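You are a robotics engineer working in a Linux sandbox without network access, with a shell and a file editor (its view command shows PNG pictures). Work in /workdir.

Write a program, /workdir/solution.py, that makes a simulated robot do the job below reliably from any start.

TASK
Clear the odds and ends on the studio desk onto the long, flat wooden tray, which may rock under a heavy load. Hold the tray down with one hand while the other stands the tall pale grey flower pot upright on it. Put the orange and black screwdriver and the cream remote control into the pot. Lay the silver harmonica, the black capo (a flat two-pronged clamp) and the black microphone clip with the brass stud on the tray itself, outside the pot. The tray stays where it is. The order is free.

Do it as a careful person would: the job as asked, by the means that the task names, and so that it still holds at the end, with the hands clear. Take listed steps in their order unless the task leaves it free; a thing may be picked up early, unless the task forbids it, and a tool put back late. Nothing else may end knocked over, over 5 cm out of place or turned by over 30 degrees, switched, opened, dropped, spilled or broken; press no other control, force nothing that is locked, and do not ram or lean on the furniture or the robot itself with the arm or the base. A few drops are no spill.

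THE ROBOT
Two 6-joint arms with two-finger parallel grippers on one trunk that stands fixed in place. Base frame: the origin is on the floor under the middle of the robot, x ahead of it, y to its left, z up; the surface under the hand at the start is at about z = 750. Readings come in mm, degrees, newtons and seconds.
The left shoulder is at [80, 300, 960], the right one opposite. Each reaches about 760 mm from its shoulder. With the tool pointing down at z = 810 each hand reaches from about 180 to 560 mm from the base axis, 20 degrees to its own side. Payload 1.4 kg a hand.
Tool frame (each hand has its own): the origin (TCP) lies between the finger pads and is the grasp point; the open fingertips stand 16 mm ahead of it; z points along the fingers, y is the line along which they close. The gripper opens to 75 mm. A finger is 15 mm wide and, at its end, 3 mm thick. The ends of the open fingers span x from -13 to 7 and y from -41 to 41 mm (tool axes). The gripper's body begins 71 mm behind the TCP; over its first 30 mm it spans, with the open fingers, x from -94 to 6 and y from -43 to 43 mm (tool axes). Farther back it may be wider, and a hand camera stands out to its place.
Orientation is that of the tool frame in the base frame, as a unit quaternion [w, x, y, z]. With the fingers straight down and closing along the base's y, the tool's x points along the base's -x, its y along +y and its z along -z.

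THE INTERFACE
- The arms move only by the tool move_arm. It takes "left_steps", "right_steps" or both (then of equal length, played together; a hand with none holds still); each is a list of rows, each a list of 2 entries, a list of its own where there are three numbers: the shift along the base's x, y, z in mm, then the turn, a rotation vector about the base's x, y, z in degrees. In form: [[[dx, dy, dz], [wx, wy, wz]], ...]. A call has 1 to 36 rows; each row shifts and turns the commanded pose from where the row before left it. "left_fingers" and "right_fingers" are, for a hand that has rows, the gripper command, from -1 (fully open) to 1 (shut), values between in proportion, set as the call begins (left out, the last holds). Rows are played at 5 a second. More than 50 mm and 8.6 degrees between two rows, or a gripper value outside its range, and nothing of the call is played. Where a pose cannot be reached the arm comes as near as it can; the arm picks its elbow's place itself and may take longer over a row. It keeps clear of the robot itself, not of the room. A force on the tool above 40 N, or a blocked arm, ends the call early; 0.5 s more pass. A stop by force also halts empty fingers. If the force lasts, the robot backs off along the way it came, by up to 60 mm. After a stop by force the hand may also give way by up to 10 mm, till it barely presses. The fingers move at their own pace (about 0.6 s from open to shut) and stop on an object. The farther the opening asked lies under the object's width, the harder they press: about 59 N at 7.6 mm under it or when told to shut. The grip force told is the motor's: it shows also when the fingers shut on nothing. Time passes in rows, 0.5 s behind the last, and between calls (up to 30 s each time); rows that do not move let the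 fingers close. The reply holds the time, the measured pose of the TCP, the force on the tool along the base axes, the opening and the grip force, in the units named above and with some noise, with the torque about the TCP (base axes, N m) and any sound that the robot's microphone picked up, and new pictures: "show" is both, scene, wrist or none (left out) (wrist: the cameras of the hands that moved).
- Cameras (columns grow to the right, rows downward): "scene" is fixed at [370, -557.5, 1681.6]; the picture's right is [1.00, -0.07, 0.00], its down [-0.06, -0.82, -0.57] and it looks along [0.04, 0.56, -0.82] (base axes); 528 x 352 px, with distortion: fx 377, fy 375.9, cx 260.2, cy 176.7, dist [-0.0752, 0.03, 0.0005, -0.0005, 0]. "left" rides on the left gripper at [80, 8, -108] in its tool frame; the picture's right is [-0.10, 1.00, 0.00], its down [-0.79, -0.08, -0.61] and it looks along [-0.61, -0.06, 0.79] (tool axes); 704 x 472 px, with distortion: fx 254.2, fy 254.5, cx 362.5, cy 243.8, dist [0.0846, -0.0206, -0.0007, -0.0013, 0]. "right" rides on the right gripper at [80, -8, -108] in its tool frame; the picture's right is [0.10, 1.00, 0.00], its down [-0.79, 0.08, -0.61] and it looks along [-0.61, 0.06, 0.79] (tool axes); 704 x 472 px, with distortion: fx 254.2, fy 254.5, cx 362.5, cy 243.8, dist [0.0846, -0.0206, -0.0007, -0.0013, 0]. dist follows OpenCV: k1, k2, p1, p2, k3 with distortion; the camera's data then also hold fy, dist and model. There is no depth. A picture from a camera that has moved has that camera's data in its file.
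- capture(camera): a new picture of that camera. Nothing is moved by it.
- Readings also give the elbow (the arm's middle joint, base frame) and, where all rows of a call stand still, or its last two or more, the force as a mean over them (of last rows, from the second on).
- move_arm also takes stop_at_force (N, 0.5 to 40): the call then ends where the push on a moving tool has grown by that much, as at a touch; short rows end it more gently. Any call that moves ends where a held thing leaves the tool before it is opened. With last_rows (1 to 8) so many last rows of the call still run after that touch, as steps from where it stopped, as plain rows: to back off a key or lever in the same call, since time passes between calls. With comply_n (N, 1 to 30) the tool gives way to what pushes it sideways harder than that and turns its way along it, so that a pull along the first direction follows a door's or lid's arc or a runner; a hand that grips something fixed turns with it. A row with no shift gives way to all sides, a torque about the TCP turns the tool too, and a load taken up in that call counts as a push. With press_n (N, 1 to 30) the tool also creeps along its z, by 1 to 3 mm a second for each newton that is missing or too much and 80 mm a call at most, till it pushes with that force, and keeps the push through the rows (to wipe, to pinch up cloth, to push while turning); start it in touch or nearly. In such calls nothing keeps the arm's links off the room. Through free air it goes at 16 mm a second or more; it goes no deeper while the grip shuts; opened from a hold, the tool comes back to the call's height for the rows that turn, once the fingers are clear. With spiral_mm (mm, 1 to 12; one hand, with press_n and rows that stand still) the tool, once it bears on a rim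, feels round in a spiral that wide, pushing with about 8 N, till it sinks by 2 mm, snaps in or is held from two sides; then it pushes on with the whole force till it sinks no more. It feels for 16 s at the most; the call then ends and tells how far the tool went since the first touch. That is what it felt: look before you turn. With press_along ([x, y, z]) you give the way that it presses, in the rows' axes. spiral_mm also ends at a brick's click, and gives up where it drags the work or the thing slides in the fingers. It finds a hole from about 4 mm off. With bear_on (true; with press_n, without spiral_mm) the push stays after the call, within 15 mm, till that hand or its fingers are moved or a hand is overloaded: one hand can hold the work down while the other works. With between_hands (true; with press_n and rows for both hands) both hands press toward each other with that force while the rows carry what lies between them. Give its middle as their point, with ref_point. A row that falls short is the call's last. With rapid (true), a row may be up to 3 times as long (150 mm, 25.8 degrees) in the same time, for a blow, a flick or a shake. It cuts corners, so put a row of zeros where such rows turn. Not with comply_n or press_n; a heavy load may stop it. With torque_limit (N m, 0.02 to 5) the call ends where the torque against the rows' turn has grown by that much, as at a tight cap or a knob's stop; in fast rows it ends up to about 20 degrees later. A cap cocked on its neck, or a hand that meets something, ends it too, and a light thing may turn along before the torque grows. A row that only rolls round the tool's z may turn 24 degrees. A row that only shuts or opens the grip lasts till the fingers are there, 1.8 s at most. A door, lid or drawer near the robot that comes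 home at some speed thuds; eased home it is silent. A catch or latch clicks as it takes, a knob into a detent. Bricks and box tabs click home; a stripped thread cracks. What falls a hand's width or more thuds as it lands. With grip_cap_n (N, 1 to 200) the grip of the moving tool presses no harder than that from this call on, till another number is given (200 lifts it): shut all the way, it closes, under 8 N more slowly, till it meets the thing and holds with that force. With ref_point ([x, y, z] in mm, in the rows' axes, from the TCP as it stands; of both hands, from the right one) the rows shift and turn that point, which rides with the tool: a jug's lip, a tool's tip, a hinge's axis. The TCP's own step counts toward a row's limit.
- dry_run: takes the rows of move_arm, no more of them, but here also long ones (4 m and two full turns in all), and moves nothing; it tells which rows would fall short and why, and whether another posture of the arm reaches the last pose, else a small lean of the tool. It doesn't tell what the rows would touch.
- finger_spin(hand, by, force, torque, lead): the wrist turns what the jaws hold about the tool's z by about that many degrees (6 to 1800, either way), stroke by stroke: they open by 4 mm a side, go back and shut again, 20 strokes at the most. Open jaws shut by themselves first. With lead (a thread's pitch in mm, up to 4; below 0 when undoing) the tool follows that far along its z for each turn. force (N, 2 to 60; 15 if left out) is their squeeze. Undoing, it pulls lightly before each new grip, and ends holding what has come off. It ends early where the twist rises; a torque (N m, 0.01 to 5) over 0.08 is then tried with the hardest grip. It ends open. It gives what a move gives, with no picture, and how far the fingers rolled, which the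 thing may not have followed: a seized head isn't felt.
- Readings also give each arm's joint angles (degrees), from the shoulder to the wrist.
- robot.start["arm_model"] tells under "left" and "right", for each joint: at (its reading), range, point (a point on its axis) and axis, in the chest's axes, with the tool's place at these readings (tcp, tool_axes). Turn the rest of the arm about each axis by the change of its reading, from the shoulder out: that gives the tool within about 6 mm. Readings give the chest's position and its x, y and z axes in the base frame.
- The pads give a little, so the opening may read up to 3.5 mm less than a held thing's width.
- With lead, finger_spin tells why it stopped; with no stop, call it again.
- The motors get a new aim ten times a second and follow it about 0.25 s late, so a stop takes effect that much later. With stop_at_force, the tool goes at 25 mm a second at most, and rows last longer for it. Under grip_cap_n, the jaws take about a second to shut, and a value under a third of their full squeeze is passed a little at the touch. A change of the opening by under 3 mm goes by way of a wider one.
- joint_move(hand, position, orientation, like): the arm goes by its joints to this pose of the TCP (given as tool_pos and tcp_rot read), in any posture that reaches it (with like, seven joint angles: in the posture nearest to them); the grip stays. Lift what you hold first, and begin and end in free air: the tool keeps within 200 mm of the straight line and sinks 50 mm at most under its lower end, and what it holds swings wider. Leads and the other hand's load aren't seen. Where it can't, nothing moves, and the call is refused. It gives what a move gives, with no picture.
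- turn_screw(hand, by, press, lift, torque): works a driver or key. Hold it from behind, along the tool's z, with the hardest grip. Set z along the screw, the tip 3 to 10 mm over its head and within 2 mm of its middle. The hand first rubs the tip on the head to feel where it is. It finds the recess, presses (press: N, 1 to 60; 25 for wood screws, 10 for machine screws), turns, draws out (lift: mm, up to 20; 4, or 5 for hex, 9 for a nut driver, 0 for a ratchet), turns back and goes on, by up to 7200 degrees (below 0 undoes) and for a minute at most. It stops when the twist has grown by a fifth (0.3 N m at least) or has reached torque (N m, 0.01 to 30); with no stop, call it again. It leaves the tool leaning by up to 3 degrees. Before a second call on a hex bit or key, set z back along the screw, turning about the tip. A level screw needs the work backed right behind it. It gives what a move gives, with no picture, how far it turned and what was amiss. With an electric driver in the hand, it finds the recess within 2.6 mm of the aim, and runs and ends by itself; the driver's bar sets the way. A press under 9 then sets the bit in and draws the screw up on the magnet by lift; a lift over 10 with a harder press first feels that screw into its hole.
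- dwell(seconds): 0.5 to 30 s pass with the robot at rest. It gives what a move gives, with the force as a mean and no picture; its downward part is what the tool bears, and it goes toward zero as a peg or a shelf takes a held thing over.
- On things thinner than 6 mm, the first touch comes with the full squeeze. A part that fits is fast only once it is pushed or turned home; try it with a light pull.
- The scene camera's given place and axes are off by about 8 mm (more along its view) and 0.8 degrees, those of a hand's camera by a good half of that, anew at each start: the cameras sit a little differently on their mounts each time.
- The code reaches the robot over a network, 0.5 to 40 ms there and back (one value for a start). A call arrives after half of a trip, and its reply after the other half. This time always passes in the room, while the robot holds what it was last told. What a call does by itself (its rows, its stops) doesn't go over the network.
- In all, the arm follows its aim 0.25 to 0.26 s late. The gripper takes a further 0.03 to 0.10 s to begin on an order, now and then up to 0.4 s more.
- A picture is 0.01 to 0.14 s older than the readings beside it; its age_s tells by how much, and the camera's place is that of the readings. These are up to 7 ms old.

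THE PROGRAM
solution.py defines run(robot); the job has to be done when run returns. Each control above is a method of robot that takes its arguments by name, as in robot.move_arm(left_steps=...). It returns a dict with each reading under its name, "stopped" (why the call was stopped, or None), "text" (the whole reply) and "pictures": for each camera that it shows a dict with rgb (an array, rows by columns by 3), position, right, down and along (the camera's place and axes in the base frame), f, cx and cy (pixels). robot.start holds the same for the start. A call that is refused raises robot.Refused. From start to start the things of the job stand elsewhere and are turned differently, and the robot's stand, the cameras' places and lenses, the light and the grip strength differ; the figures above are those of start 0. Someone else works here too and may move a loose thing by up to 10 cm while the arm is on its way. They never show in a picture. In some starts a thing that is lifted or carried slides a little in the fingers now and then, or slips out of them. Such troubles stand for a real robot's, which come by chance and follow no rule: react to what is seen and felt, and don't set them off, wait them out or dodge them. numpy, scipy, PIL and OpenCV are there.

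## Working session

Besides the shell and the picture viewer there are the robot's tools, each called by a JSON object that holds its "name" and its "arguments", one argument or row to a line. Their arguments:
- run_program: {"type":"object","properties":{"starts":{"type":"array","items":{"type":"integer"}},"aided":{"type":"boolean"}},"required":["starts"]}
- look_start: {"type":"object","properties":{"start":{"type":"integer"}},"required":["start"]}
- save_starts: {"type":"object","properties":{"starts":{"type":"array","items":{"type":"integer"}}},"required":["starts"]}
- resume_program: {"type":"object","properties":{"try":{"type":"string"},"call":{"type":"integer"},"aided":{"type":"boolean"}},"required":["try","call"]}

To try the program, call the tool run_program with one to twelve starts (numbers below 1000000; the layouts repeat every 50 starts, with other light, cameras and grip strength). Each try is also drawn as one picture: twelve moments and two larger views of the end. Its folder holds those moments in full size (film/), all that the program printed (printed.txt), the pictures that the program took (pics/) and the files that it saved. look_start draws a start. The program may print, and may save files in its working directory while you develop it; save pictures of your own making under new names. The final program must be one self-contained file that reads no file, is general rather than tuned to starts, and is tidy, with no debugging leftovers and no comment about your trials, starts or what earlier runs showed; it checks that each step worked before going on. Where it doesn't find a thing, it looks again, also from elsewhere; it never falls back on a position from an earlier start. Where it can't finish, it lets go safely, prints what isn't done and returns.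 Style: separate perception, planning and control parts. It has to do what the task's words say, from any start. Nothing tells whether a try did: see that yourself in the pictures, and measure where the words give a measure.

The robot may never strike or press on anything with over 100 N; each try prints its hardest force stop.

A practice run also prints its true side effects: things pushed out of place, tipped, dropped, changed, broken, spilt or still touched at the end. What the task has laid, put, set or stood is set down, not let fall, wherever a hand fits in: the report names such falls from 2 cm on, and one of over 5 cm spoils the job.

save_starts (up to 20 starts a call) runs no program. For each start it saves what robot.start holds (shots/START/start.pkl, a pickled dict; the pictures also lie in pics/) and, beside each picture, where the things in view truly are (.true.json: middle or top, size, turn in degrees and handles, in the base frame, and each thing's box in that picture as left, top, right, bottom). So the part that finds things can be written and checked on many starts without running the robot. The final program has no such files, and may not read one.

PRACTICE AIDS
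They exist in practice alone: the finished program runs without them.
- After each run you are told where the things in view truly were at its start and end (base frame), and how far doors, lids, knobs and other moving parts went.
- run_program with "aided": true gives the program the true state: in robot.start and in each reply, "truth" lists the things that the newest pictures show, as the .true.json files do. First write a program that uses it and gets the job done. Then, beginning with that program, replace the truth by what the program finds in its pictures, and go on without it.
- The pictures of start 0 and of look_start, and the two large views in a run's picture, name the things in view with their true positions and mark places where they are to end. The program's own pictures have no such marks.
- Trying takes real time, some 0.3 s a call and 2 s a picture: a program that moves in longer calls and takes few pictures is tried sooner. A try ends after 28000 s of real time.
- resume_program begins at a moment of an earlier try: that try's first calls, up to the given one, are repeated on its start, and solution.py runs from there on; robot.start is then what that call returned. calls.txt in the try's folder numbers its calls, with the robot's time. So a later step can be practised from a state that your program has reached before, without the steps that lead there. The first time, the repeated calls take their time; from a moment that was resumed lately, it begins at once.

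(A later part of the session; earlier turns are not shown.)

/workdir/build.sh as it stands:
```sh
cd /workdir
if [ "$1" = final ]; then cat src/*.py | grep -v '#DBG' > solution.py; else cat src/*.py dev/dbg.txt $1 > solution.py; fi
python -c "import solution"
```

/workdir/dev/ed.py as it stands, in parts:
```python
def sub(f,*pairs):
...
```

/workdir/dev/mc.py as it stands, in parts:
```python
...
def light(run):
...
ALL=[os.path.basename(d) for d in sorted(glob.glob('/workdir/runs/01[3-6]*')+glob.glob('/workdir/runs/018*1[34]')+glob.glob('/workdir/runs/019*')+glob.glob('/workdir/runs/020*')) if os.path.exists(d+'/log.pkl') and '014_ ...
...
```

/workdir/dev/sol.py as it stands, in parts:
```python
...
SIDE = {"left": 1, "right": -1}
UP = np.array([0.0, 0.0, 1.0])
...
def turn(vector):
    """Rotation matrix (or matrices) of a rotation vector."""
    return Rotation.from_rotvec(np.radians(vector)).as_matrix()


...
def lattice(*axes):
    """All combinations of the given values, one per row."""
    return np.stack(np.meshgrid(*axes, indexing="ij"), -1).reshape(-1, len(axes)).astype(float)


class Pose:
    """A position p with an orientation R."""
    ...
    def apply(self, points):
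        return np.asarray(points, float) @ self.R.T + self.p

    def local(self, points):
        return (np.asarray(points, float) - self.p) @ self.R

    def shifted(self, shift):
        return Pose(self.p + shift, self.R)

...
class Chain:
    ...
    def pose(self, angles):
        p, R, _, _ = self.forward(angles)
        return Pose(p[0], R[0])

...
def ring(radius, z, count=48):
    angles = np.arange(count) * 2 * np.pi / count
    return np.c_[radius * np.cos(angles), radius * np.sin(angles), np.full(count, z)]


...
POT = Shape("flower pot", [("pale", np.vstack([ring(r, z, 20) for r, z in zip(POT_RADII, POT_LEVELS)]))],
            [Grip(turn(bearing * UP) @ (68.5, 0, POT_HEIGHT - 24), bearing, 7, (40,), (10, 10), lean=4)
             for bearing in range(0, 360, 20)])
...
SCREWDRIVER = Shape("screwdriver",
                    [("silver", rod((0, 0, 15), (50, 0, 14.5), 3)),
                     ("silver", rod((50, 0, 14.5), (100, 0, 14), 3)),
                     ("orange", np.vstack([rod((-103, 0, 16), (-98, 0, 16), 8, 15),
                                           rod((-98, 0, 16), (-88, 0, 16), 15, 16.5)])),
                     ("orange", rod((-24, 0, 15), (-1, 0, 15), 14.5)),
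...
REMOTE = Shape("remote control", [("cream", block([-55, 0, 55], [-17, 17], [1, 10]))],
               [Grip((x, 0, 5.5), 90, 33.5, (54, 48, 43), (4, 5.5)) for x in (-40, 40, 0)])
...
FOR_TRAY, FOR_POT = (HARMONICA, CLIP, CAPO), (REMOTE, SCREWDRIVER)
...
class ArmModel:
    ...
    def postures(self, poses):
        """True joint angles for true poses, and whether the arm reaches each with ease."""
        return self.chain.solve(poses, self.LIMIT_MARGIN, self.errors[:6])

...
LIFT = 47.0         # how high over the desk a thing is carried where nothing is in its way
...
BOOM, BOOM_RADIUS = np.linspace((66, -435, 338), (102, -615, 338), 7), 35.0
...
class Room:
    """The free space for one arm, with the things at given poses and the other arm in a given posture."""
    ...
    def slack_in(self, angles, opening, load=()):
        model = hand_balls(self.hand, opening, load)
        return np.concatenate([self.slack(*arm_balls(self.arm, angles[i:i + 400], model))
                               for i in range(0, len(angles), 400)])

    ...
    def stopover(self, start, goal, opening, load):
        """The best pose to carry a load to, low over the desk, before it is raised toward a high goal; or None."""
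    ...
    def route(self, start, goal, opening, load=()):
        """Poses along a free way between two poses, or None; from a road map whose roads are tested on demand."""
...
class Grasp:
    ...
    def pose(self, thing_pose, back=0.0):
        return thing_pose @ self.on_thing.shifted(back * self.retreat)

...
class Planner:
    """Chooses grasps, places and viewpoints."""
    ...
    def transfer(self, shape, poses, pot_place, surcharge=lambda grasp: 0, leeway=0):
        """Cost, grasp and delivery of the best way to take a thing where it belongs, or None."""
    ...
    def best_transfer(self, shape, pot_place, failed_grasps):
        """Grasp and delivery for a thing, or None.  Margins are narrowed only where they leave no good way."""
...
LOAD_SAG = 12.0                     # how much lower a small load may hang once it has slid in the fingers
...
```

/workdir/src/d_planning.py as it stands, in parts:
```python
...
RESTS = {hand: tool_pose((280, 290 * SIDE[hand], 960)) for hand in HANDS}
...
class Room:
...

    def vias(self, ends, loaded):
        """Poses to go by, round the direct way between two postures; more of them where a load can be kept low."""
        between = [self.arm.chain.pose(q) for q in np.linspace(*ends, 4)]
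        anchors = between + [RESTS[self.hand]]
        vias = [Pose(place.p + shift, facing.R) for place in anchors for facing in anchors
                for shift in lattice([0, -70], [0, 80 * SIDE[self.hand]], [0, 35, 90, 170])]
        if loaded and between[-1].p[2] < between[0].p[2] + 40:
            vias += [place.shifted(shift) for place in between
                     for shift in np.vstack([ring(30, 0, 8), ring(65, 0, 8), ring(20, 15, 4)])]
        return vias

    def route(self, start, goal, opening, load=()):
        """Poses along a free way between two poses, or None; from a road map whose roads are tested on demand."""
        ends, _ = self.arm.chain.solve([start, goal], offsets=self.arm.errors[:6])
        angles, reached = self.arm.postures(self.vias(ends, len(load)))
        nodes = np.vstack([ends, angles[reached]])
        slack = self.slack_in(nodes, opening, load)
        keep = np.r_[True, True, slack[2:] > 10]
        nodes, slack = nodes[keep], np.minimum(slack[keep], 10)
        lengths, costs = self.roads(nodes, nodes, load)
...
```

```bash
cd /workdir && cat dev/rt.py dev/t3.py dev/lib.py s.sh
```

```text
"""plan the whole job offline; show each carry"""
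from mc import *
pl=Planner(None)
for run in ALL[int(sys.argv[1])::int(sys.argv[2])]:
    sc,first,end=light(run);pl.scene=sc;sc.poses=dict(first);out=run[9:]+':'
    place=pl.pot_place({s:p for s,p in first.items() if s not in FOR_TRAY})
    for sh in pl.order():
        if sh is POT: place=pl.pot_place(sc.poses)
        plan=pl.best_transfer(sh,place,[])
        if not plan: out+=f' {sh.name[:4]} NONE';continue
        g,d=plan;c=RES[-1][0];other=pl.tray_hold(OTHER[g.hand],d.release,place) if sh is POT else None
        P=sc.poses.pop(sh);a=g.pose(P,LIFT);load=g.on_thing.local(sh.points)
        if sh is not POT: load=np.vstack([load,load-LOAD_SAG*UP@a.R])
        t=time.time();r=pl.room(g.hand,sc.poses,other_pose=other).way(a,d.above,g.grip.width,load);t=time.time()-t
        E=d.release@g.on_thing.inverse()
        if sh in FOR_POT: sc.in_pot.add(sh)
        else: sc.poses[sh]=E
        if not r: out+=f' {sh.name[:4]} NOROUTE';continue
        T=[(q@g.on_thing.inverse()).apply(sh.points) for q in r];h=np.array([p[:,2].min()-750 for p in T])
        out+='' if sh not in FOR_POT and h.max()<57 else f' {sh.name[:4]} c{c:.0f}'+(f' up@{(T[np.argmax(h>80)].mean(0)-sc.tray.p)[:2].astype(int).tolist()} x>{min(p.mean(0)[0] for p,k in zip(T,h) if k>80)-sc.tray.p[0]:.0f} n{(h>80).sum()}/{len(h)}' if sh in FOR_POT else f'>{sc.tray.local(E.p)[0]:.0f} h{h.max():.0f}')+(f' {t:.0f}s i{Room.rounds}' if t>2 or Room.rounds>60 else '')+','
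    print(out.replace(', ',','),flush=True)
from mc import *
pl=Planner(None);sh=REMOTE
for run in [r for r in ALL if r[9:] in sys.argv[1:]]:
    sc,first,end=light(run);pl.scene=sc;sc.poses={**{s:end[s] for s in FOR_TRAY},POT:Pose(end[POT].p),sh:first[sh],SCREWDRIVER:first[SCREWDRIVER]}
    place=np.r_[end[POT].p[:2],758];g,d=pl.best_transfer(sh,place,[]);P=sc.poses.pop(sh);a=g.pose(P,LIFT);load=g.on_thing.local(sh.points);load=np.vstack([load,load-LOAD_SAG*UP@a.R])
    room=pl.room(g.hand,sc.poses);stop=room.stopover(a,d.above,33,load)
    print(run,sc.tray.p,round(P.yaw))
    for Q in (a,stop,d.above,d.release):
        q,ok=room.arm.postures([Q]);s=room.slack_in(q,33,load);D=room.dbg[0];print('  ',(Q.p-sc.tray.p).round(),q[0].round(),ok,s.round(),np.unravel_index(D.argmin(),D.shape)[0],D.shape[0],Q.R[:,2])
import glob,pickle,sys,time
import numpy as np, cv2
np.set_printoptions(precision=2,suppress=True,linewidth=200)
sys.path.insert(0,'/workdir'); sys.path.insert(0,'/workdir/dev')
src=''.join(open(f).read() for f in sorted(glob.glob('/workdir/src/*.py')))
import os
if not os.path.exists('/workdir/dev/sol.py') or open('/workdir/dev/sol.py').read()!=src: open('/workdir/dev/sol.py','w').write(src)
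from sol import *
import sol
from cam import mont
def drawbox(im,v,t,col=(0,255,0)):
    P0=flat_pose(*t['centre'],t['yaw']);h=np.array(t['size'])/2
    for ax in range(3):
        for a in (-1,1):
            for b in (-1,1):
                P=np.zeros((40,3));P[:,ax]=np.linspace(-1,1,40);P[:,(ax+1)%3]=a;P[:,(ax+2)%3]=b
                uv=v.project(P0.apply(P*h)); uv=uv[uv[:,0]>-900]
                if len(uv)>1: cv2.polylines(im,[np.int32(uv*16)],False,col,1,cv2.LINE_AA,4)
def loadlog(run):
    D=pickle.load(open(glob.glob('/workdir/runs/'+run+'*')[0]+'/log.pkl','rb'))
    return D['log'] if isinstance(D,dict) else [r for t,r in D]
def truthof(run):
    import re,json
    s=int(re.search(r'start(\d+)',glob.glob('/workdir/runs/'+run+'*')[0]).group(1))%50; T={}
    for c in ['scene','left','right']:
        for t in json.load(open(f'/workdir/shots/{s}/pics/000_{c}.true.json'))['things']: T[t['name']]=t
    return T
def loadcal(run):
    return pickle.load(open(glob.glob('/workdir/runs/'+run+'*')[0]+'/cal.pkl','rb'))
def truepose(T,name,tray):
    t=T['keyboard tray'];M=tray@flat_pose(*t['centre'][:2],750,t['yaw']).inverse();t=T[name]
    return M@flat_pose(*t['centre'][:2],t['foot_top_z'][0],t['yaw'])
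def orthoim(v,P,z,hx,hy,res=.25):
    g=Grid((-hx,-hy),(hx,hy),res); im=sample(v.rgb,v.project(P.apply(g.points(z)))).transpose(1,0,2)[::-1].copy()
    im=np.uint8(255*(im/255.)**.7)
    for x in range(-100,101,10):
        for y in range(-100,101,10): cv2.circle(im,(int((x+hx)/res),int((hy-y)/res)),2 if x==0 or y==0 else 1,(0,255,0),-1)
    return im
TN={TRAY:'keyboard tray',POT:'flower pot',SCREWDRIVER:'cross screwdriver',REMOTE:'remote control',HARMONICA:'harmonica',CLIP:'microphone clip',CAPO:'capo'}
def tpose(T,sh,tray):
    return truepose(T,TN[sh],tray)@flat_pose(0,0,0,90*(sh is REMOTE))
sol.note=lambda *a:print(*a)
sol.seen=lambda sc,sh,P,q:None
def slim(sc):
    for v in sc.survey+sc.close_ups: v.colours=None
    return sc
class Run:
    def __init__(s,run):
        s.dir=sorted(glob.glob('/workdir/runs/'+run+'*'))[0];D=s.D=pickle.load(open(s.dir+'/log.pkl','rb'));s.L=D['log'];s.cal=Calibration(s.L[0])
        for h in HANDS: s.cal.arms[h].finger_mount=Pose(*D['mounts'][h])
        sc=s.sc=Scene.__new__(Scene);sc.calibration=s.cal;sc.tray=Pose(*D['tray']);sc.front_edge=Pose(*D['edge']);sc.palette=Palette.__new__(Palette);sc.palette.desk=D['desk']
        sc.grid=Grid(*WORK_AREA,2);sc.gear=G=D['gear'],D['lead'];sc.gear_distances=lambda:G;sc.missed=set();sc.poses={};sc.lost=set();sc.in_pot=set();sc.sightings=[]
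    def at(s,n):
        for h in HANDS: s.cal.arms[h].errors=s.D['errs'][min(max(n,8),len(s.D['errs'])-1)][h]
    def view(s,n,h=None):
        s.at(n);v=s.cal.view(s.L[n],h or [k for k in s.L[n]['pictures'] if k!='scene'][0]);s.sc.prepare([v]);return v
    def tool(s,n,h):
        s.at(n);return s.cal.arms[h].true_pose(read_pose(s.L[n],h),read_angles(s.L[n],h))
    def truth(s,n):
        T={}
        for r in s.L[:n+1]:
            if r.get('pictures'): T.update({t['name']:t for t in r.get('truth',[])})
        return T
    def true(s,n,sh): return tpose(s.truth(n),sh,s.sc.tray)
def outline(im,v,sh,P,col=(0,255,0),k=1,o=(0,0)):
    for _,pts in sh.parts:
        uv=v.project(P.apply(pts));uv=(uv[uv[:,0]>-900]-o+.5)*k-.5
        if len(uv)>2: cv2.polylines(im,[cv2.convexHull(np.int32(uv*16))],True,col,1,cv2.LINE_AA,4)
def crop(v,p,half=60,k=4,g=.55):
    c=np.int32(v.project(np.array([p],float))[0]);o=np.clip(c-half,0,np.array([704,472])-2*half)
    im=cv2.resize(v.rgb[o[1]:o[1]+2*half,o[0]:o[0]+2*half],None,fx=k,fy=k,interpolation=cv2.INTER_CUBIC)
    return np.uint8(255*(im/255.)**g),o
ORDER=THINGS
# compact summary of a run's notes
for d in /workdir/runs/$1*; do echo "== $(basename $d)"; python - "$d" <<'P'
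import sys,re
out=''
for l in open(sys.argv[1]+'/notes.txt'):
    l=re.sub(' +',' ',l.strip()).replace('[ ','[').replace('np.float64','')
    m=re.match(r'seen (\w{4}).*? \[(.*?)\] (-?\d+) q([\d.]+)(?: off \[(.*?)\] (-?\d+) tilt (\d+))?',l)
    if m:
        out+=f' {m[1]}:{m[4][1:]}'
        if m[5]:
            o=[float(x) for x in m[5].split()]
            if max(map(abs,o[:2]))>3.5: out+=f'({o[0]:.0f},{o[1]:.0f})'
            if int(m[7])>1: out+=f't{m[7]}'
    elif l.startswith('PLAN'):
        m=re.match(r'PLAN (\w{4}).*? c([\d.]+) (\w)\w+ grip(\d+) op(\d+).*?z (\[.*?\]) -> (\[.*?\])',l)
        out+='\n '+(f'{m[1]} c{m[2]} {m[3]}{m[4]}/{m[5]} z{m[6]} ->{m[7]}'.replace(', ',' ').replace('. ',' ').replace('0.','.') if m else l)
    elif l.startswith('peek'):
        m=re.match(r'peek true-model \[(.*?)\] yaw (-?\d+) tilt (\d+) (\d+)',l);o=[round(float(x)) for x in m[1].split()]
        if max(map(abs,o))>5 or abs(int(m[3])-int(m[4]))>3: out+=f' PK{o}t{int(m[3])-int(m[4])}'.replace(', ',',')
    elif l.startswith(('TROUBLE','search','NO ROUTE','inpot','pot place','Traceback')) or 'Error' in l: out+=' <'+l[:90]+'>'
    elif l.startswith('#') and ('stopped' in l or 'sound' in l or 'heard' in l): out+=' <'+l.split()[0]+' '+('touch' if 'as was asked' in l else re.sub(r'.*?(stopped|sound|heard)',r'\1',l,count=1)[:70])+'>'
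out=re.sub(r'<TROUBLE the [a-z ]+ slipped out of the fingers> ','',out);out=re.sub(r'<search [a-z ]+>','<S>',out).replace('TROUBLE ','');out=re.sub(r' z\[.*?\] ->','',out)
out=re.sub(r'( \w{4}:\.[0-3]\d\S*){3,}',' ...',out)
print(out)
P
done
```

```bash
cd /workdir/dev && cat mc.py | head -30; cat > t4.py <<'E'
from mc import *
pl=Planner(None);sh=REMOTE
for run in [r for r in ALL if r[9:] in sys.argv[1:]]:
    sc,first,end=light(run);pl.scene=sc;sc.poses={**{s:end[s] for s in FOR_TRAY},POT:Pose(end[POT].p),sh:first[sh],SCREWDRIVER:first[SCREWDRIVER]}
    place=np.r_[end[POT].p[:2],758];g,d=pl.best_transfer(sh,place,[]);P=sc.poses.pop(sh);a=g.pose(P,LIFT);load=g.on_thing.local(sh.points);load=np.vstack([load,load-LOAD_SAG*UP@a.R])
    room=pl.room(g.hand,sc.poses);stop=room.stopover(a,d.above,33,load)
    print(run,sc.tray.p,round(P.yaw),'boom',sc.front_edge.apply(BOOM)[[0,-1]].round().tolist(), 'pot',place.round())
    for Q in (a,stop,d.above):
        q,ok=room.arm.postures([Q]);s=room.slack_in(q,33,load);D=room.dbg[0];print('  ',(Q.p).round(),q[0].round(),ok,s.round(),np.unravel_index(D.argmin(),D.shape),D.shape,Q.R[:,2],Q.R[:,0])
    for A,B in ((a,stop),(stop,d.above)):
        r=room.route(A,B,33,load)
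        print('  leg',Room.rounds,r and [q.p.round().astype(int).tolist() for q in r[::4]])
E
python t4.py 1 7 13 16 2>&1 | grep -v PLAN
```

```text
"""displace each thing at random and see whether there is a plan"""
from lib import *
import re
sol.note=lambda *a:None
RES=[]
sol.planned=lambda w,sh,plan:RES.append(plan)
N={s.name[:4]:s for s in TN}
def light(run):
    f=f'/workdir/dev/light/{run}.pkl'
    if not os.path.exists(f):
        import sv
        R,sc,_=sv.survey(run);os.makedirs('/workdir/dev/light',exist_ok=True);n=len(R.L)-1
        pp=lambda P:(P.p,P.R)
        start={k:v for k,v in R.L[0].items() if k!='pictures'}
        first={s.name:pp(sc.poses[s]) for s in sc.poses};end={s.name:pp(R.true(n,s)) for s in TN}
        pickle.dump(dict(start=start,err={h:sc.calibration.arms[h].errors for h in HANDS},tray=pp(sc.tray),edge=pp(sc.front_edge),gear=sc.gear_distances(),first=first,end=end),open(f,'wb'))
    D=pickle.load(open(f,'rb'));sc=Scene.__new__(Scene);sc.calibration=Calibration(D['start'])
    for h in HANDS: sc.calibration.arms[h].errors=D['err'][h]
    sc.tray=Pose(*D['tray']);sc.front_edge=Pose(*D['edge']);sc.grid=Grid(*WORK_AREA,2);sc.gear=D['gear'];sc.lost=set();sc.in_pot=set();sc.sightings=[]
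    return sc,{s:Pose(*D['first'][s.name]) for s in ORDER},{s:Pose(*D['end'][s.name]) for s in ORDER}
def dense(sh): return polyline(list(sh.outline)+[sh.outline[0]],5)
def cases(runs,sh,count,seed=0):
    for run in runs:
        rng=np.random.default_rng(seed+int(run.split('start')[1]))
        sc,first,end=light(run);k=ORDER.index(sh)
        base={s:(end[s] if i<k else first[s]) for i,s in enumerate(ORDER) if not (i<k and s in FOR_POT)};base[POT]=Pose(base[POT].p);got=0
        for _ in range(3000):
            P=first[sh].shifted(turn(rng.uniform(0,360)*UP)@[rng.uniform(20,100),0,0]);pts=P.apply(dense(sh)*(.88 if sh is POT else 1))
            if sc.grid.lookup(sc.gear[0],pts).min()<2 or (abs(sc.tray.local(pts)[:,:2])-BED_HIGH).max(1).min()<4 or sc.front_edge.local(pts)[:,0].min()<0: continue
            if any(distance_to(o,Q,pts+7*UP).min()<5 or np.hypot(*(Q.p-P.p)[:2])<(75 if POT in (o,sh) else 25) for o,Q in base.items() if o is not sh): continue
013_start1 [446.89 -53.85 750.  ] 81 boom [[420.0, -487.0, 1088.0], [460.0, -667.0, 1088.0]] pot [449. -97. 758.]
   [ 367. -410.  813.] [-39.  40. 102.  54.  64.  57.] [ True] [14.] (np.int64(11), np.int64(0), np.int64(237)) (16, 1, 240) [ 0.08  0.49 -0.87] [0.14 0.85 0.5 ]
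   [ 549. -257.  825.] [-9. 56. 68. 56. 60. 90.] [ True] [27.] (np.int64(4), np.int64(0), np.int64(227)) (11, 1, 240) [ 0.08  0.49 -0.87] [0.14 0.85 0.5 ]
   [ 469.  -97. 1076.] [ 30.  26.  53.  69. 107.  25.] [ True] [46.] (np.int64(8), np.int64(0), np.int64(225)) (10, 1, 240) [ 0.57  0.   -0.82] [-0.82  0.   -0.57]
  leg 2602 [[349, -411, 813], [292, -402, 829], [264, -380, 887], [228, -370, 937], [245, -371, 962], [312, -355, 951], [380, -325, 927], [447, -296, 897], [509, -272, 859]]
  leg 43 [[552, -255, 841], [557, -250, 905], [552, -255, 976], [546, -221, 1028], [530, -172, 1068], [491, -120, 1073]]
015_start7 [448.97 -64.26 750.  ] 78 boom [[411.0, -499.0, 1088.0], [447.0, -680.0, 1088.0]] pot [ 455. -106.  758.]
   [ 362. -428.  813.] [-42.  41. 101.  55.  64.  56.] [ True] [14.] (np.int64(11), np.int64(0), np.int64(237)) (16, 1, 240) [ 0.1   0.49 -0.87] [0.17 0.85 0.5 ]
   [ 555. -266.  825.] [-10.  56.  67.  56.  60.  91.] [ True] [27.] (np.int64(4), np.int64(0), np.int64(227)) (11, 1, 240) [ 0.1   0.49 -0.87] [0.17 0.85 0.5 ]
   [ 475. -106. 1076.] [ 29.  26.  53.  69. 106.  24.] [ True] [45.] (np.int64(8), np.int64(0), np.int64(227)) (10, 1, 240) [ 0.57  0.   -0.82] [-0.82  0.   -0.57]
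  leg 2494 [[344, -430, 813], [288, -419, 829], [263, -389, 888], [228, -373, 938], [243, -361, 959], [313, -343, 950], [385, -322, 931], [454, -301, 901], [516, -281, 862]]
  leg 44 [[558, -264, 841], [564, -260, 906], [558, -264, 977], [552, -230, 1029], [535, -178, 1069], [488, -119, 1075]]
018_start13 [444.92 -51.03 750.  ] -87 boom [[421.0, -484.0, 1088.0], [462.0, -663.0, 1088.0]] pot [454. -94. 758.]
   [ 376. -376.  813.] [  8.  28. 122.  33. 120. -84.] [ True] [34.] (np.int64(8), np.int64(0), np.int64(239)) (14, 1, 240) [ 0.02 -0.5  -0.87] [ 0.04 -0.87  0.5 ]
   [ 554. -254.  825.] [-9. 68. 45. 74. 61. 77.] [ True] [22.] (np.int64(8), np.int64(0), np.int64(216)) (11, 1, 240) [-0.02  0.5  -0.87] [-0.04  0.87  0.5 ]
   [ 474.  -94. 1076.] [ 30.  28.  51.  70. 107.  25.] [ True] [45.] (np.int64(8), np.int64(0), np.int64(227)) (10, 1, 240) [ 0.57  0.   -0.82] [-0.82  0.   -0.57]
  leg 55 [[379, -376, 813], [390, -367, 817], [411, -352, 828], [455, -340, 844], [490, -324, 856], [517, -288, 840], [547, -259, 828]]
  leg 41 [[553, -252, 833], [555, -243, 868], [550, -203, 907], [550, -184, 967], [550, -184, 1035], [524, -157, 1070], [485, -105, 1075]]
019_start16 [444.29 -69.92 750.  ] 61 boom [[402.0, -506.0, 1088.0], [435.0, -687.0, 1088.0]] pot [ 460. -101.  758.]
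   [ 349. -448.  813.] [-48.  34. 112.  44.  62.  69.] [ True] [2.] (np.int64(0), np.int64(0), np.int64(225)) (17, 1, 240) [ 0.24  0.44 -0.87] [0.42 0.76 0.5 ]
   [ 525. -301.  825.] [-15.  42.  94.  35.  61. 107.] [ True] [16.] (np.int64(0), np.int64(0), np.int64(217)) (12, 1, 240) [ 0.24  0.44 -0.87] [0.42 0.76 0.5 ]
   [ 480. -101. 1076.] [ 29.  28.  50.  70. 106.  24.] [ True] [45.] (np.int64(8), np.int64(0), np.int64(225)) (10, 1, 240) [ 0.57  0.   -0.82] [-0.82  0.   -0.57]
  leg 3470 [[350, -438, 821], [343, -391, 877], [318, -340, 928], [280, -290, 960], [343, -305, 932], [403, -309, 886], [455, -301, 825], [525, -301, 825]]
  leg 37 [[531, -301, 841], [541, -299, 910], [545, -275, 975], [535, -243, 1037], [516, -196, 1068], [495, -131, 1072]]
```

```bash
cd /workdir && python - <<'E'
from dev.ed import sub
sub('d',"np.vstack([ring(30, 0, 8), ring(65, 0, 8), ring(20, 15, 4)])]","np.vstack([ring(30, 0, 8), ring(65, 0, 8), ring(20, 15, 4), ring(60, 30, 8)])]")
E
cd dev; time python t4.py 1 7 16 17 20 2>&1 | grep -E "leg|start"
```

```text
013_start1 [446.89 -53.85 750.  ] 81 boom [[420.0, -487.0, 1088.0], [460.0, -667.0, 1088.0]] pot [449. -97. 758.]
  leg 2947 [[349, -411, 813], [292, -402, 829], [264, -380, 887], [228, -370, 937], [245, -371, 962], [312, -355, 951], [380, -325, 927], [447, -296, 897], [509, -272, 859]]
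  leg 43 [[552, -255, 841], [557, -250, 905], [552, -255, 976], [546, -221, 1028], [530, -172, 1068], [491, -120, 1073]]
015_start7 [448.97 -64.26 750.  ] 78 boom [[411.0, -499.0, 1088.0], [447.0, -680.0, 1088.0]] pot [ 455. -106.  758.]
  leg 2899 [[344, -430, 813], [288, -419, 829], [263, -389, 888], [228, -373, 938], [243, -361, 959], [313, -343, 950], [385, -322, 931], [454, -301, 901], [516, -281, 862]]
  leg 44 [[558, -264, 841], [564, -260, 906], [558, -264, 977], [552, -230, 1029], [535, -178, 1069], [488, -119, 1075]]
019_start16 [444.29 -69.92 750.  ] 61 boom [[402.0, -506.0, 1088.0], [435.0, -687.0, 1088.0]] pot [ 460. -101.  758.]
  leg 44 None
  leg 37 [[531, -301, 841], [541, -299, 910], [545, -275, 975], [535, -243, 1037], [516, -196, 1068], [495, -131, 1072]]
019_start17 [396.79   2.63 750.  ] 70 boom [[379.0, -429.0, 1088.0], [422.0, -608.0, 1088.0]] pot [412. -33. 758.]
  leg 37 None
  leg 78 [[483, -194, 841], [495, -201, 906], [503, -181, 970], [493, -154, 1033], [467, -113, 1060], [445, -59, 1065]]
020_start20 [448.6   41.88 750.  ] 61 boom [[414.0, -393.0, 1088.0], [451.0, -572.0, 1088.0]] pot [459.   1. 758.]
  leg 1711 [[342, -355, 813], [288, -342, 823], [270, -307, 867], [237, -290, 918], [226, -282, 963], [296, -251, 966], [369, -224, 955], [440, -200, 930], [504, -182, 891], [556, -169, 840]]
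  leg 128 [[553, -156, 842], [534, -184, 908], [505, -214, 968], [498, -204, 1002], [522, -147, 1026], [539, -80, 1068], [499, -18, 1075]]
real	1m29.636s
user	1m30.212s
sys	0m0.446s
```

```bash
cd /workdir/dev && cat > t5.py <<'E'
from mc import *
pl=Planner(None);sh=REMOTE
for run in [r for r in ALL if r[9:] in sys.argv[1:]]:
    sc,first,end=light(run);pl.scene=sc;sc.poses={**{s:end[s] for s in FOR_TRAY},POT:Pose(end[POT].p),sh:first[sh],SCREWDRIVER:first[SCREWDRIVER]}
    place=np.r_[end[POT].p[:2],758];g,d=pl.best_transfer(sh,place,[]);P=sc.poses.pop(sh);a=g.pose(P,LIFT);load=g.on_thing.local(sh.points);load=np.vstack([load,load-LOAD_SAG*UP@a.R])
    room=pl.room(g.hand,sc.poses);names=['gear','lead','screen','strip','rim']+[s.name[:4] for s in room.poses]+['ball']*30
    print(run,P.p,a.p,{s.name[:4]:p.p.round().tolist() for s,p in room.poses.items()})
    for dz in (0,30):
      for dx in (-60,-30,0,30,60,90,120,150):
        row=''
        for dy in (0,30,60,90,120,150):
            q,ok=room.arm.postures([a.shifted(np.array([dx,dy,dz]))]);s=room.slack_in(q,33,load);D=room.dbg[0];i=np.unravel_index(D.argmin(),D.shape)
            row+=f' {s[0]:4.0f} {names[i[0]]:5s}{i[2]:4d}'
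        print(dz,f'{dx:4d}',row)
E
python t5.py 1 16 2>&1 | grep -v PLAN
```

```text
013_start1 [ 377.25 -345.25  750.  ] [ 366.57 -409.51  813.24] {'harm': [454.0, 128.0, 758.0], 'micr': [446.0, 57.0, 758.0], 'capo': [447.0, -217.0, 758.0], 'flow': [449.0, -97.0, 757.0], 'scre': [573.0, 60.0, 750.0]}
0  -60    25 strip 225   24 strip 225   23 strip 225   23 strip 225   22 strip 225   21 strip 225
0  -30    25 strip 225    9 strip 225    9 strip 225    9 strip 225    9 strip 225    9 strip 225
0    0    14 ball  237    8 ball  237    5 capo  225    9 strip 227    9 strip 227    6 flow  214
0   30    -6 ball  237  -11 ball  237   -8 ball  237    5 capo  225    3 capo  225   -7 flow  214
0   60   -22 ball  236  -25 ball  237  -21 ball  237   -6 ball  237    3 capo  227  -11 flow  216
0   90   -34 ball  236  -38 ball  236  -27 ball  236  -10 ball  237    3 capo  227  -15 flow  216
0  120   -40 ball  235  -40 ball  236  -30 ball  236  -12 ball  236    4 capo  227   -5 flow  216
0  150   -36 ball  235  -38 ball  235  -26 ball  235   -7 gear  217    4 gear  217   14 flow  216
30  -60    39 strip 225   39 strip 225   38 ball  238   39 strip 225   39 strip 225   39 strip 225
30  -30    19 ball  238   13 ball  238   12 ball  238   21 ball  238   39 ball  238   25 flow  214
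30    0    -5 ball  238  -10 ball  238  -12 ball  238   -0 ball  238   20 ball  238    4 flow  214
30   30   -25 ball  238  -29 ball  238  -31 ball  238  -17 ball  238    7 ball  238   -9 flow  214
30   60   -43 ball  237  -48 ball  237  -40 ball  237  -24 ball  238    0 ball  238  -13 flow  216
30   90   -53 ball  237  -56 ball  237  -48 ball  237  -26 ball  237    0 ball  237  -16 flow  228
30  120   -57 ball  236  -62 ball  236  -45 ball  236  -21 ball  237    3 ball  237   -7 flow  216
30  150   -57 ball  235  -53 ball  235  -38 ball  236  -17 ball  236    6 ball  236   12 flow  216
019_start16 [ 371.25 -408.5   750.  ] [ 349.27 -447.77  813.24] {'harm': [459.0, 110.0, 758.0], 'micr': [446.0, 42.0, 758.0], 'capo': [443.0, -229.0, 758.0], 'flow': [460.0, -101.0, 758.0], 'scre': [575.0, 38.0, 750.0]}
0  -60    51 strip 227   28 strip 227    9 strip 225    9 strip 225    9 strip 225    9 strip 225
0  -30    32 gear  225   21 strip 227    9 strip 227    9 strip 227    9 strip 227    9 strip 227
0    0     2 gear  225    2 gear  225    9 strip 227    8 capo  225    5 capo  225    5 capo  225
0   30   -10 gear  225   -1 gear  225    3 gear  221    4 capo  225    4 capo  225    3 capo  225
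0   60   -19 gear  225  -10 gear  221  -10 gear  221    3 gear  221    4 capo  225    3 capo  227
0   90   -19 gear  225  -20 ball  237  -15 ball  237  -12 gear  217   -2 gear  217    4 capo  227
0  120   -31 ball  236  -33 ball  236  -25 ball  237  -16 gear  217   -2 gear  217    6 capo  223
0  150   -39 ball  236  -42 ball  236  -30 ball  236  -16 gear  217   -1 gear  217   11 gear  217
30  -60    51 strip 227   39 strip 225   39 strip 227   39 strip 227   39 strip 227   39 strip 227
30  -30    32 gear  225   32 gear  225   39 strip 227   35 capo  225   35 capo  225   35 capo  225
30    0    31 gear  227   27 ball  238   26 ball  238   33 gear  221   34 capo  225   33 capo  225
30   30     6 ball  238    2 ball  238    1 ball  238   12 ball  238   30 ball  238   32 flow  216
30   60   -16 ball  238  -20 ball  238  -21 ball  238   -8 ball  238   13 ball  238   24 flow  216
30   90   -34 ball  237  -38 ball  237  -37 ball  238  -22 ball  238    2 ball  238   23 flow  216
30  120   -52 ball  237  -55 ball  237  -46 ball  237  -25 ball  238   -2 ball  238   25 ball  238
30  150   -60 ball  236  -60 ball  236  -48 ball  237  -26 ball  237   -1 ball  237   26 ball  237
```

View /workdir/start0/pics/000_scene.png

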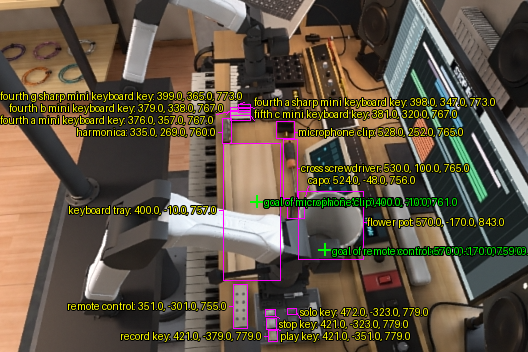

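```bash
cd /workdir && python - <<'E'
from dev.ed import sub
sub('d',("    def vias(self, ends, loaded):","    def route("),'''    def vias(self, ends, loaded):
        """Poses to go by, round the direct way between two postures; more of them where a load can be kept low."""
        between = [self.arm.chain.pose(q) for q in np.linspace(*ends, 4)]
        anchors = between + [RESTS[self.hand]]
        vias = [Pose(place.p + shift, facing.R) for place in anchors for facing in anchors
                for shift in lattice([0, -70], [0, 80 * SIDE[self.hand]], [0, 35, 90, 170])]
        if loaded and between[-1].p[2] < between[0].p[2] + 40:
            vias += [place.shifted(shift) for place in between
                     for shift in np.vstack([ring(30, 0, 8), ring(65, 0, 8), ring(20, 15, 4)])]
            vias += [Pose(place.p + shift, turn(yaw * UP) @ place.R) for place in between
                     for shift in ring(35, 12, 4) for yaw in (-80, -40, 40, 80)]
        return vias

''')
E
grep -n "def route" -B3 -A3 src/d_planning.py; cat dev/ed.py; cd dev; time python t4.py 1 7 16 17 20 2>&1 | grep -E "leg|start|rror"
```

```text
184-                     for shift in ring(35, 12, 4) for yaw in (-80, -40, 40, 80)]
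185-        return vias
186-
187:    def route(self, start, goal, opening, load=()):
188-        """Poses along a free way between two poses, or None; from a road map whose roads are tested on demand."""
189-        ends, _ = self.arm.chain.solve([start, goal], offsets=self.arm.errors[:6])
190-        angles, reached = self.arm.postures(self.vias(ends, len(load)))
def sub(f,*pairs):
    f={'a':'a_base','s':'a_shapes','b':'b_calib','c':'c_perception','d':'d_planning','e':'e_control'}.get(f,f)
    f=f if '/' in f else '/workdir/src/'+f+'.py'
    s=open(f).read()
    for a,b in zip(pairs[::2],pairs[1::2]):
        if isinstance(a,tuple):
            i=s.index(a[0]);j=s.index(a[1],i) if a[1] else len(s);s=s[:i]+b+s[j:]
        else:
            assert s.count(a)==1,(f,a,s.count(a))
            s=s.replace(a,b)
    open(f,'w').write(s)
013_start1 [446.89 -53.85 750.  ] 81 boom [[420.0, -487.0, 1088.0], [460.0, -667.0, 1088.0]] pot [449. -97. 758.]
  leg 2641 [[349, -411, 813], [292, -402, 829], [264, -380, 887], [228, -370, 937], [245, -371, 962], [312, -355, 951], [380, -325, 927], [447, -296, 897], [509, -272, 859]]
  leg 43 [[552, -255, 841], [557, -250, 905], [552, -255, 976], [546, -221, 1028], [530, -172, 1068], [491, -120, 1073]]
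015_start7 [448.97 -64.26 750.  ] 78 boom [[411.0, -499.0, 1088.0], [447.0, -680.0, 1088.0]] pot [ 455. -106.  758.]
  leg 2534 [[344, -430, 813], [288, -419, 829], [263, -389, 888], [228, -373, 938], [243, -361, 959], [313, -343, 950], [385, -322, 931], [454, -301, 901], [516, -281, 862]]
  leg 44 [[558, -264, 841], [564, -260, 906], [558, -264, 977], [552, -230, 1029], [535, -178, 1069], [488, -119, 1075]]
019_start16 [444.29 -69.92 750.  ] 61 boom [[402.0, -506.0, 1088.0], [435.0, -687.0, 1088.0]] pot [ 460. -101.  758.]
  leg 3663 [[350, -438, 821], [343, -391, 877], [318, -340, 928], [280, -290, 960], [343, -305, 932], [403, -309, 886], [455, -301, 825], [525, -301, 825]]
  leg 37 [[531, -301, 841], [541, -299, 910], [545, -275, 975], [535, -243, 1037], [516, -196, 1068], [495, -131, 1072]]
019_start17 [396.79   2.63 750.  ] 70 boom [[379.0, -429.0, 1088.0], [422.0, -608.0, 1088.0]] pot [412. -33. 758.]
  leg 3854 [[331, -396, 823], [314, -354, 862], [270, -332, 915], [222, -299, 953], [215, -293, 969], [243, -298, 981], [293, -281, 985], [349, -250, 945], [405, -227, 906], [456, -215, 867], [498, -214, 825]]
  leg 78 [[483, -194, 841], [495, -201, 906], [503, -181, 970], [493, -154, 1033], [467, -113, 1060], [445, -59, 1065]]
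020_start20 [448.6   41.88 750.  ] 61 boom [[414.0, -393.0, 1088.0], [451.0, -572.0, 1088.0]] pot [459.   1. 758.]
  leg 1603 [[342, -355, 813], [288, -342, 823], [270, -307, 867], [237, -290, 918], [226, -282, 963], [296, -251, 966], [369, -224, 955], [440, -200, 930], [504, -182, 891], [556, -169, 840]]
  leg 128 [[553, -156, 842], [534, -184, 908], [505, -214, 968], [498, -204, 1002], [522, -147, 1026], [539, -80, 1068], [499, -18, 1075]]
real	1m16.075s
user	1m16.882s
sys	0m0.404s
```

```bash
cd /workdir && python - <<'E'
from dev.ed import sub
sub('d','''            vias += [Pose(place.p + shift, turn(yaw * UP) @ place.R) for place in between
                     for shift in ring(35, 12, 4) for yaw in (-80, -40, 40, 80)]
''','',
('        stop = len(load) and goal.p[2]','    def vias('),'''        stop = len(load) and goal.p[2] > start.p[2] + 100 and self.stopover(start, goal, opening, load)
        low_leg = stop and self.route(start, stop, opening, load, ceiling=stop.p[2] + 45)
        rising_leg = low_leg and self.route(stop, goal, opening, load)
        return low_leg + rising_leg if rising_leg else self.route(start, goal, opening, load)

''',
'def route(self, start, goal, opening, load=()):','def route(self, start, goal, opening, load=(), ceiling=np.inf):',
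'self.arm.postures(self.vias(ends, len(load)))','self.arm.postures([via for via in self.vias(ends, len(load)) if via.p[2] < ceiling])')
E
cd dev; (python rt.py 0 4 > o1.txt 2>&1 &  python rt.py 1 4 > o2.txt 2>&1; wait); cat o1.txt o2.txt
```

```text
1: remo c5 up@[34,-228] x>35 n18/48 8s i360,scre c1 up@[121,188] x>44 n27/35 3s i129,
3: remo c15 up@[35,-232] x>36 n20/38,scre c12 up@[108,108] x>25 n20/23,
11: remo c7 up@[38,-218] x>38 n16/32,scre c2 up@[124,189] x>44 n27/36 2s i104,
21: remo c7 up@[60,-187] x>50 n20/48,scre c5 up@[113,194] x>45 n25/35 2s i113,
14: remo c7 up@[115,-147] x>37 n19/53 2s i36,scre c1 up@[107,212] x>36 n26/35 2s i118,
18: remo c7 up@[25,-180] x>25 n16/32,scre c1 up@[113,189] x>44 n26/34 2s i126,
23: remo c10 up@[21,-192] x>22 n18/32,scre c1 up@[129,152] x>44 n21/33 2s i159,
2: remo c4 up@[76,-169] x>36 n17/43,scre c1 up@[119,196] x>44 n27/34 2s i139,
6: remo c5 up@[20,-225] x>21 n19/48 11s i650,scre c1 up@[121,188] x>43 n27/35 3s i106,
7: remo c5 up@[-44,-282] x>-45 n19/39 9s i521,scre c1 up@[116,187] x>43 n27/35 2s i77,
29: remo c7 up@[21,-247] x>21 n17/31,scre c2 up@[123,189] x>45 n26/35 2s i77,
15: remo c6 up@[13,-229] x>14 n18/31 1s i66,scre c2 up@[124,153] x>34 n28/30 2s i133,
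19: remo c6 up@[26,-179] x>27 n16/33,scre c1 up@[121,209] x>44 n28/35 3s i167,
```

```bash
cd /workdir/dev; (python rt.py 2 4 > o1.txt 2>&1 &  python rt.py 3 4 > o2.txt 2>&1; wait); cat o1.txt o2.txt; cd ..; sh build.sh; cat dev/drops.txt
```

```text
4: remo c10 up@[29,-222] x>30 n18/30,scre c3 up@[121,165] x>47 n27/31 2s i89,
9: remo c10 up@[27,-179] x>27 n19/34 1s i61,scre c6 up@[101,150] x>56 n21/25,
8: remo c4 up@[89,-190] x>36 n20/37,scre c1 up@[107,212] x>35 n26/35 2s i92,
33: remo c9 up@[12,-233] x>12 n18/34,scre c11 up@[103,108] x>25 n20/23,
16: remo c4 up@[-86,-304] x>-87 n22/37 2s i36,scre c1 up@[119,188] x>43 n27/34 1s i85,
20: remo c5 up@[-64,-357] x>-147 n41/42 8s i1034,scre c2 up@[123,154] x>41 n30/32 2s i133,
5: remo c6 up@[98,-162] x>41 n19/49,scre c1 up@[123,152] x>36 n29/31 2s i100,
10: remo c7 up@[3,-169] x>4 n19/39,scre c1 up@[117,218] x>40 n27/35 2s i107,
12: remo c7 up@[25,-186] x>26 n24/56 3s i23,scre c3 up@[122,189] x>46 n27/35 2s i91,
13: remo c5 up@[107,-154] x>37 n20/49,scre c1 up@[93,216] x>44 n26/36 2s i119,
17: remo c4 up@[-64,-354] x>-171 n34/35 11s i1142,scre c1 up@[123,152] x>38 n29/32 3s i164,
22: remo c12 up@[0,-191] x>0 n18/32,scre c1 up@[118,168] x>43 n23/29,

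DROPPED, RNG = [], np.random.default_rng()
TRIES, ROUNDS = 5, 1
_print = print
def print(*a):
    if not a[0].startswith('Trouble'): _print(*a)
_carry = Worker.carry
def carry(self, delivery):
    shape, grasp, arms = self.load.shape, self.load.grasp, self.arms
    if DROPPED.count(shape) >= 2 or delivery.interim:
        return _carry(self, delivery)
    DROPPED.append(shape)
    plain, state = arms.move, []
    def move(hand, waypoints, step=35, weight=None, **options):
        if len(waypoints) < 4 or weight:
            return plain(hand, waypoints, step, weight, **options)
        arms.move = plain
        k = max(1, int(len(waypoints) * RNG.uniform(0, 0.5 if shape is CAPO else 0.7)))
        note("TROUBLE drop", k, len(waypoints), (waypoints[k - 1].p - self.scene.tray.p).round())
        plain(hand, waypoints[:k], step)
        plain(hand, waypoints[k:k + 2], step, **{hand + "_fingers": max(-1, 1 - 2 * (grasp.grip.width + 25) / 75)})
        arms.play({hand: [arms.STILL]}, **{hand + "_fingers": 1})
        self.check_grip()
        plain(hand, waypoints[k + 1:], step)
    arms.move = move
    try:
        _carry(self, delivery)
    finally:
        arms.move = plain
Worker.carry = carry
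```

```bash
cd /workdir/dev && cat > t6.py <<'E'
from mc import *
pl=Planner(None);sh=REMOTE
for run in ALL[int(sys.argv[1])::2]:
    sc,first,end=light(run);pl.scene=sc;sc.poses={**{s:end[s] for s in FOR_TRAY},POT:Pose(end[POT].p),sh:first[sh],SCREWDRIVER:first[SCREWDRIVER]}
    place=np.r_[end[POT].p[:2],758];out=run[9:]+f' {(first[sh].p-sc.tray.p)[:2].round()} {first[sh].yaw:.0f}'
    for sgn in (1,-1):
        pz=lambda g:g.pose(first[sh])
        plan=pl.transfer(sh,sc.poses,place,lambda g:100*(sgn*pz(g).R[1,2]<0))
        if plan:
            c,g,d=plan;w=sc.front_edge.local(pz(g).apply([0,0,-260]))
            out+=f' | c{c:.1f} {g.hand[0]} z{pz(g).R[:,2]} wrist y {w[1]:.0f} pot{d.cost:.1f} g{g.cost:.1f}'
    print(out,flush=True)
E
(python t6.py 0 > o1.txt 2>&1 &  python t6.py 1 > o2.txt 2>&1; wait); cat o1.txt o2.txt
```

```text
1 [ -70. -291.] 81 | c4.7 r z[ 0.08  0.49 -0.87] wrist y -464 pot3.6 g1.0 | c10.5 r z[-0.03 -0.17 -0.98] wrist y -207 pot6.9 g1.4
4 [ -51. -295.] -87 | c14.1 r z[ 0.  0. -1.] wrist y -255 pot10.6 g2.5 | c9.0 r z[ 0.01 -0.17 -0.98] wrist y -208 pot7.0 g1.4
3 [ -66. -297.] 93 | c45.5 r z[-0.02  0.5  -0.87] wrist y -391 pot36.2 g9.1 | c25.5 r z[ 0.01 -0.17 -0.98] wrist y -289 pot19.8 g4.2
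9 [ -63. -306.] 90 | c14.0 r z[ 0.  0. -1.] wrist y -266 pot11.4 g2.5 | c6.5 r z[-0.   -0.34 -0.94] wrist y -174 pot5.3 g0.8
11 [ -47. -337.] 98 | c14.2 r z[ 0.  0. -1.] wrist y -298 pot11.4 g2.5 | c6.4 r z[ 0.05 -0.34 -0.94] wrist y -206 pot5.3 g0.8
8 [ -76. -330.] 61 | c4.5 r z[ 0.24  0.44 -0.87] wrist y -483 pot3.7 g0.8 | c18.6 r z[ 0.  0. -1.] wrist y -294 pot11.4 g4.7
21 [ -78. -303.] -92 | c14.0 r z[ 0.  0. -1.] wrist y -262 pot11.4 g2.5 | c8.8 r z[-0.01 -0.17 -0.98] wrist y -215 pot7.3 g1.4
33 [ -63. -333.] 97 | c14.0 r z[ 0.  0. -1.] wrist y -293 pot11.4 g2.5 | c10.4 r z[ 0.02 -0.17 -0.98] wrist y -247 pot7.3 g1.4
14 [ -70. -307.] 118 | c74.5 r z[ 0.  0. -1.] wrist y -272 pot49.7 g24.8 | c7.0 r z[ 0.24 -0.44 -0.87] wrist y -153 pot3.1 g3.0
16 [ -73. -339.] 61 | c4.5 r z[ 0.24  0.44 -0.87] wrist y -492 pot3.7 g0.8 | c34.2 r z[-0.08 -0.15 -0.98] wrist y -297 pot25.0 g8.3
18 [ -66. -306.] -90 | c14.1 r z[ 0.  0. -1.] wrist y -266 pot11.4 g2.5 | c8.8 r z[-0.   -0.17 -0.98] wrist y -219 pot7.3 g1.4
20 [ -67. -355.] 61 | c4.9 r z[ 0.24  0.44 -0.87] wrist y -509 pot4.1 g0.8 | c34.2 r z[-0.08 -0.15 -0.98] wrist y -315 pot25.0 g8.3
23 [ -80. -297.] -91 | c14.3 r z[ 0.  0. -1.] wrist y -257 pot11.4 g2.5 | c9.6 r z[-0.   -0.17 -0.98] wrist y -210 pot7.3 g1.4
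2 [ -76. -418.] -82 | c13.9 r z[ 0.  0. -1.] wrist y -378 pot11.4 g2.5 | c4.5 r z[ 0.07 -0.49 -0.87] wrist y -245 pot3.7 g0.8
5 [ -64. -386.] 97 | c13.6 r z[ 0.  0. -1.] wrist y -347 pot11.1 g2.5 | c5.4 r z[ 0.06 -0.5  -0.87] wrist y -213 pot3.6 g0.8
6 [ -64. -291.] -106 | c4.7 r z[ 0.14  0.48 -0.87] wrist y -460 pot3.7 g1.0 | c15.6 r z[ 0.  0. -1.] wrist y -253 pot11.4 g2.5
10 [ -76. -303.] -92 | c14.0 r z[ 0.  0. -1.] wrist y -262 pot11.4 g2.5 | c8.8 r z[-0.01 -0.17 -0.98] wrist y -215 pot7.3 g1.4
7 [ -78. -320.] 78 | c4.6 r z[ 0.1   0.49 -0.87] wrist y -491 pot3.7 g0.8 | c6.5 r z[-0.07 -0.34 -0.94] wrist y -190 pot5.3 g0.8
12 [ -69. -402.] 115 | c105.0 r z[ 0.22 -0.45 -0.87] wrist y -245 pot4.1 g0.8 | c5.0 r z[ 0.22 -0.45 -0.87] wrist y -245 pot4.1 g0.8
29 [ -58. -306.] 91 | c14.0 r z[ 0.  0. -1.] wrist y -267 pot11.4 g2.5 | c8.8 r z[ 0.   -0.17 -0.98] wrist y -220 pot7.3 g1.4
13 [ -67. -370.] -87 | c13.9 r z[ 0.  0. -1.] wrist y -331 pot11.4 g2.5 | c5.4 r z[ 0.02 -0.5  -0.87] wrist y -196 pot3.7 g0.8
15 [ -65. -346.] -87 | c14.0 r z[ 0.  0. -1.] wrist y -306 pot11.4 g2.5 | c6.1 r z[ 0.02 -0.34 -0.94] wrist y -214 pot5.3 g0.8
17 [ -50. -369.] 70 | c4.5 r z[ 0.17  0.47 -0.87] wrist y -532 pot3.7 g0.8 | c35.0 r z[-0.06 -0.16 -0.98] wrist y -328 pot25.0 g8.3
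19 [ -72. -360.] -91 | c14.0 r z[ 0.  0. -1.] wrist y -320 pot11.4 g2.5 | c6.1 r z[-0.01 -0.34 -0.94] wrist y -228 pot5.3 g0.8
22 [ -52. -308.] -92 | c16.9 r z[ 0.  0. -1.] wrist y -267 pot11.4 g3.7 | c9.2 r z[-0.01 -0.34 -0.94] wrist y -175 pot5.5 g2.0
```

```bash
cd /workdir && python - <<'E'
from dev.ed import sub
sub('d','''        if loaded and between[-1].p[2] < between[0].p[2] + 40:
''','''        if loaded:
            vias += [between[0].shifted(shift) for shift in lattice([-30, 0, 30], [-140, -70, 70, 140], [10, 30])]
        if loaded and between[-1].p[2] < between[0].p[2] + 40:
''')
s=open('dev/rt.py').read().replace("for run in ALL[int(sys.argv[1])::int(sys.argv[2])]:","for run in (ALL[int(sys.argv[1])::int(sys.argv[2])] if sys.argv[1]!='s' else [r for r in ALL if r[9:] in sys.argv[2:]]):")
open('dev/rt.py','w').write(s)
E
cd dev; (python rt.py s 1 7 16 > o1.txt 2>&1 &  python rt.py s 17 20 6 8 > o2.txt 2>&1; wait); cat o1.txt o2.txt
```

```text
1: remo c5 up@[94,-184] x>37 n21/40 2s i41,scre c1 up@[121,188] x>44 n27/35 3s i177,
7: remo c5 up@[95,-185] x>37 n21/41 3s i38,scre c1 up@[116,187] x>43 n27/35 2s i102,
16: remo c4 up@[87,-190] x>36 n21/37,scre c1 up@[119,188] x>43 n27/34 2s i115,
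6: remo c5 up@[76,-190] x>37 n21/38,scre c1 up@[121,188] x>43 n27/35 3s i145,
8: remo c4 up@[89,-190] x>36 n20/37,scre c1 up@[110,223] x>35 n27/33 2s i91,
17: remo c4 up@[90,-188] x>38 n21/38,scre c1 up@[123,152] x>38 n29/32 3s i239,
20: remo c5 up@[0,-195] x>-0 n20/38 5s i150,scre c2 up@[123,154] x>41 n30/32 3s i177,
```

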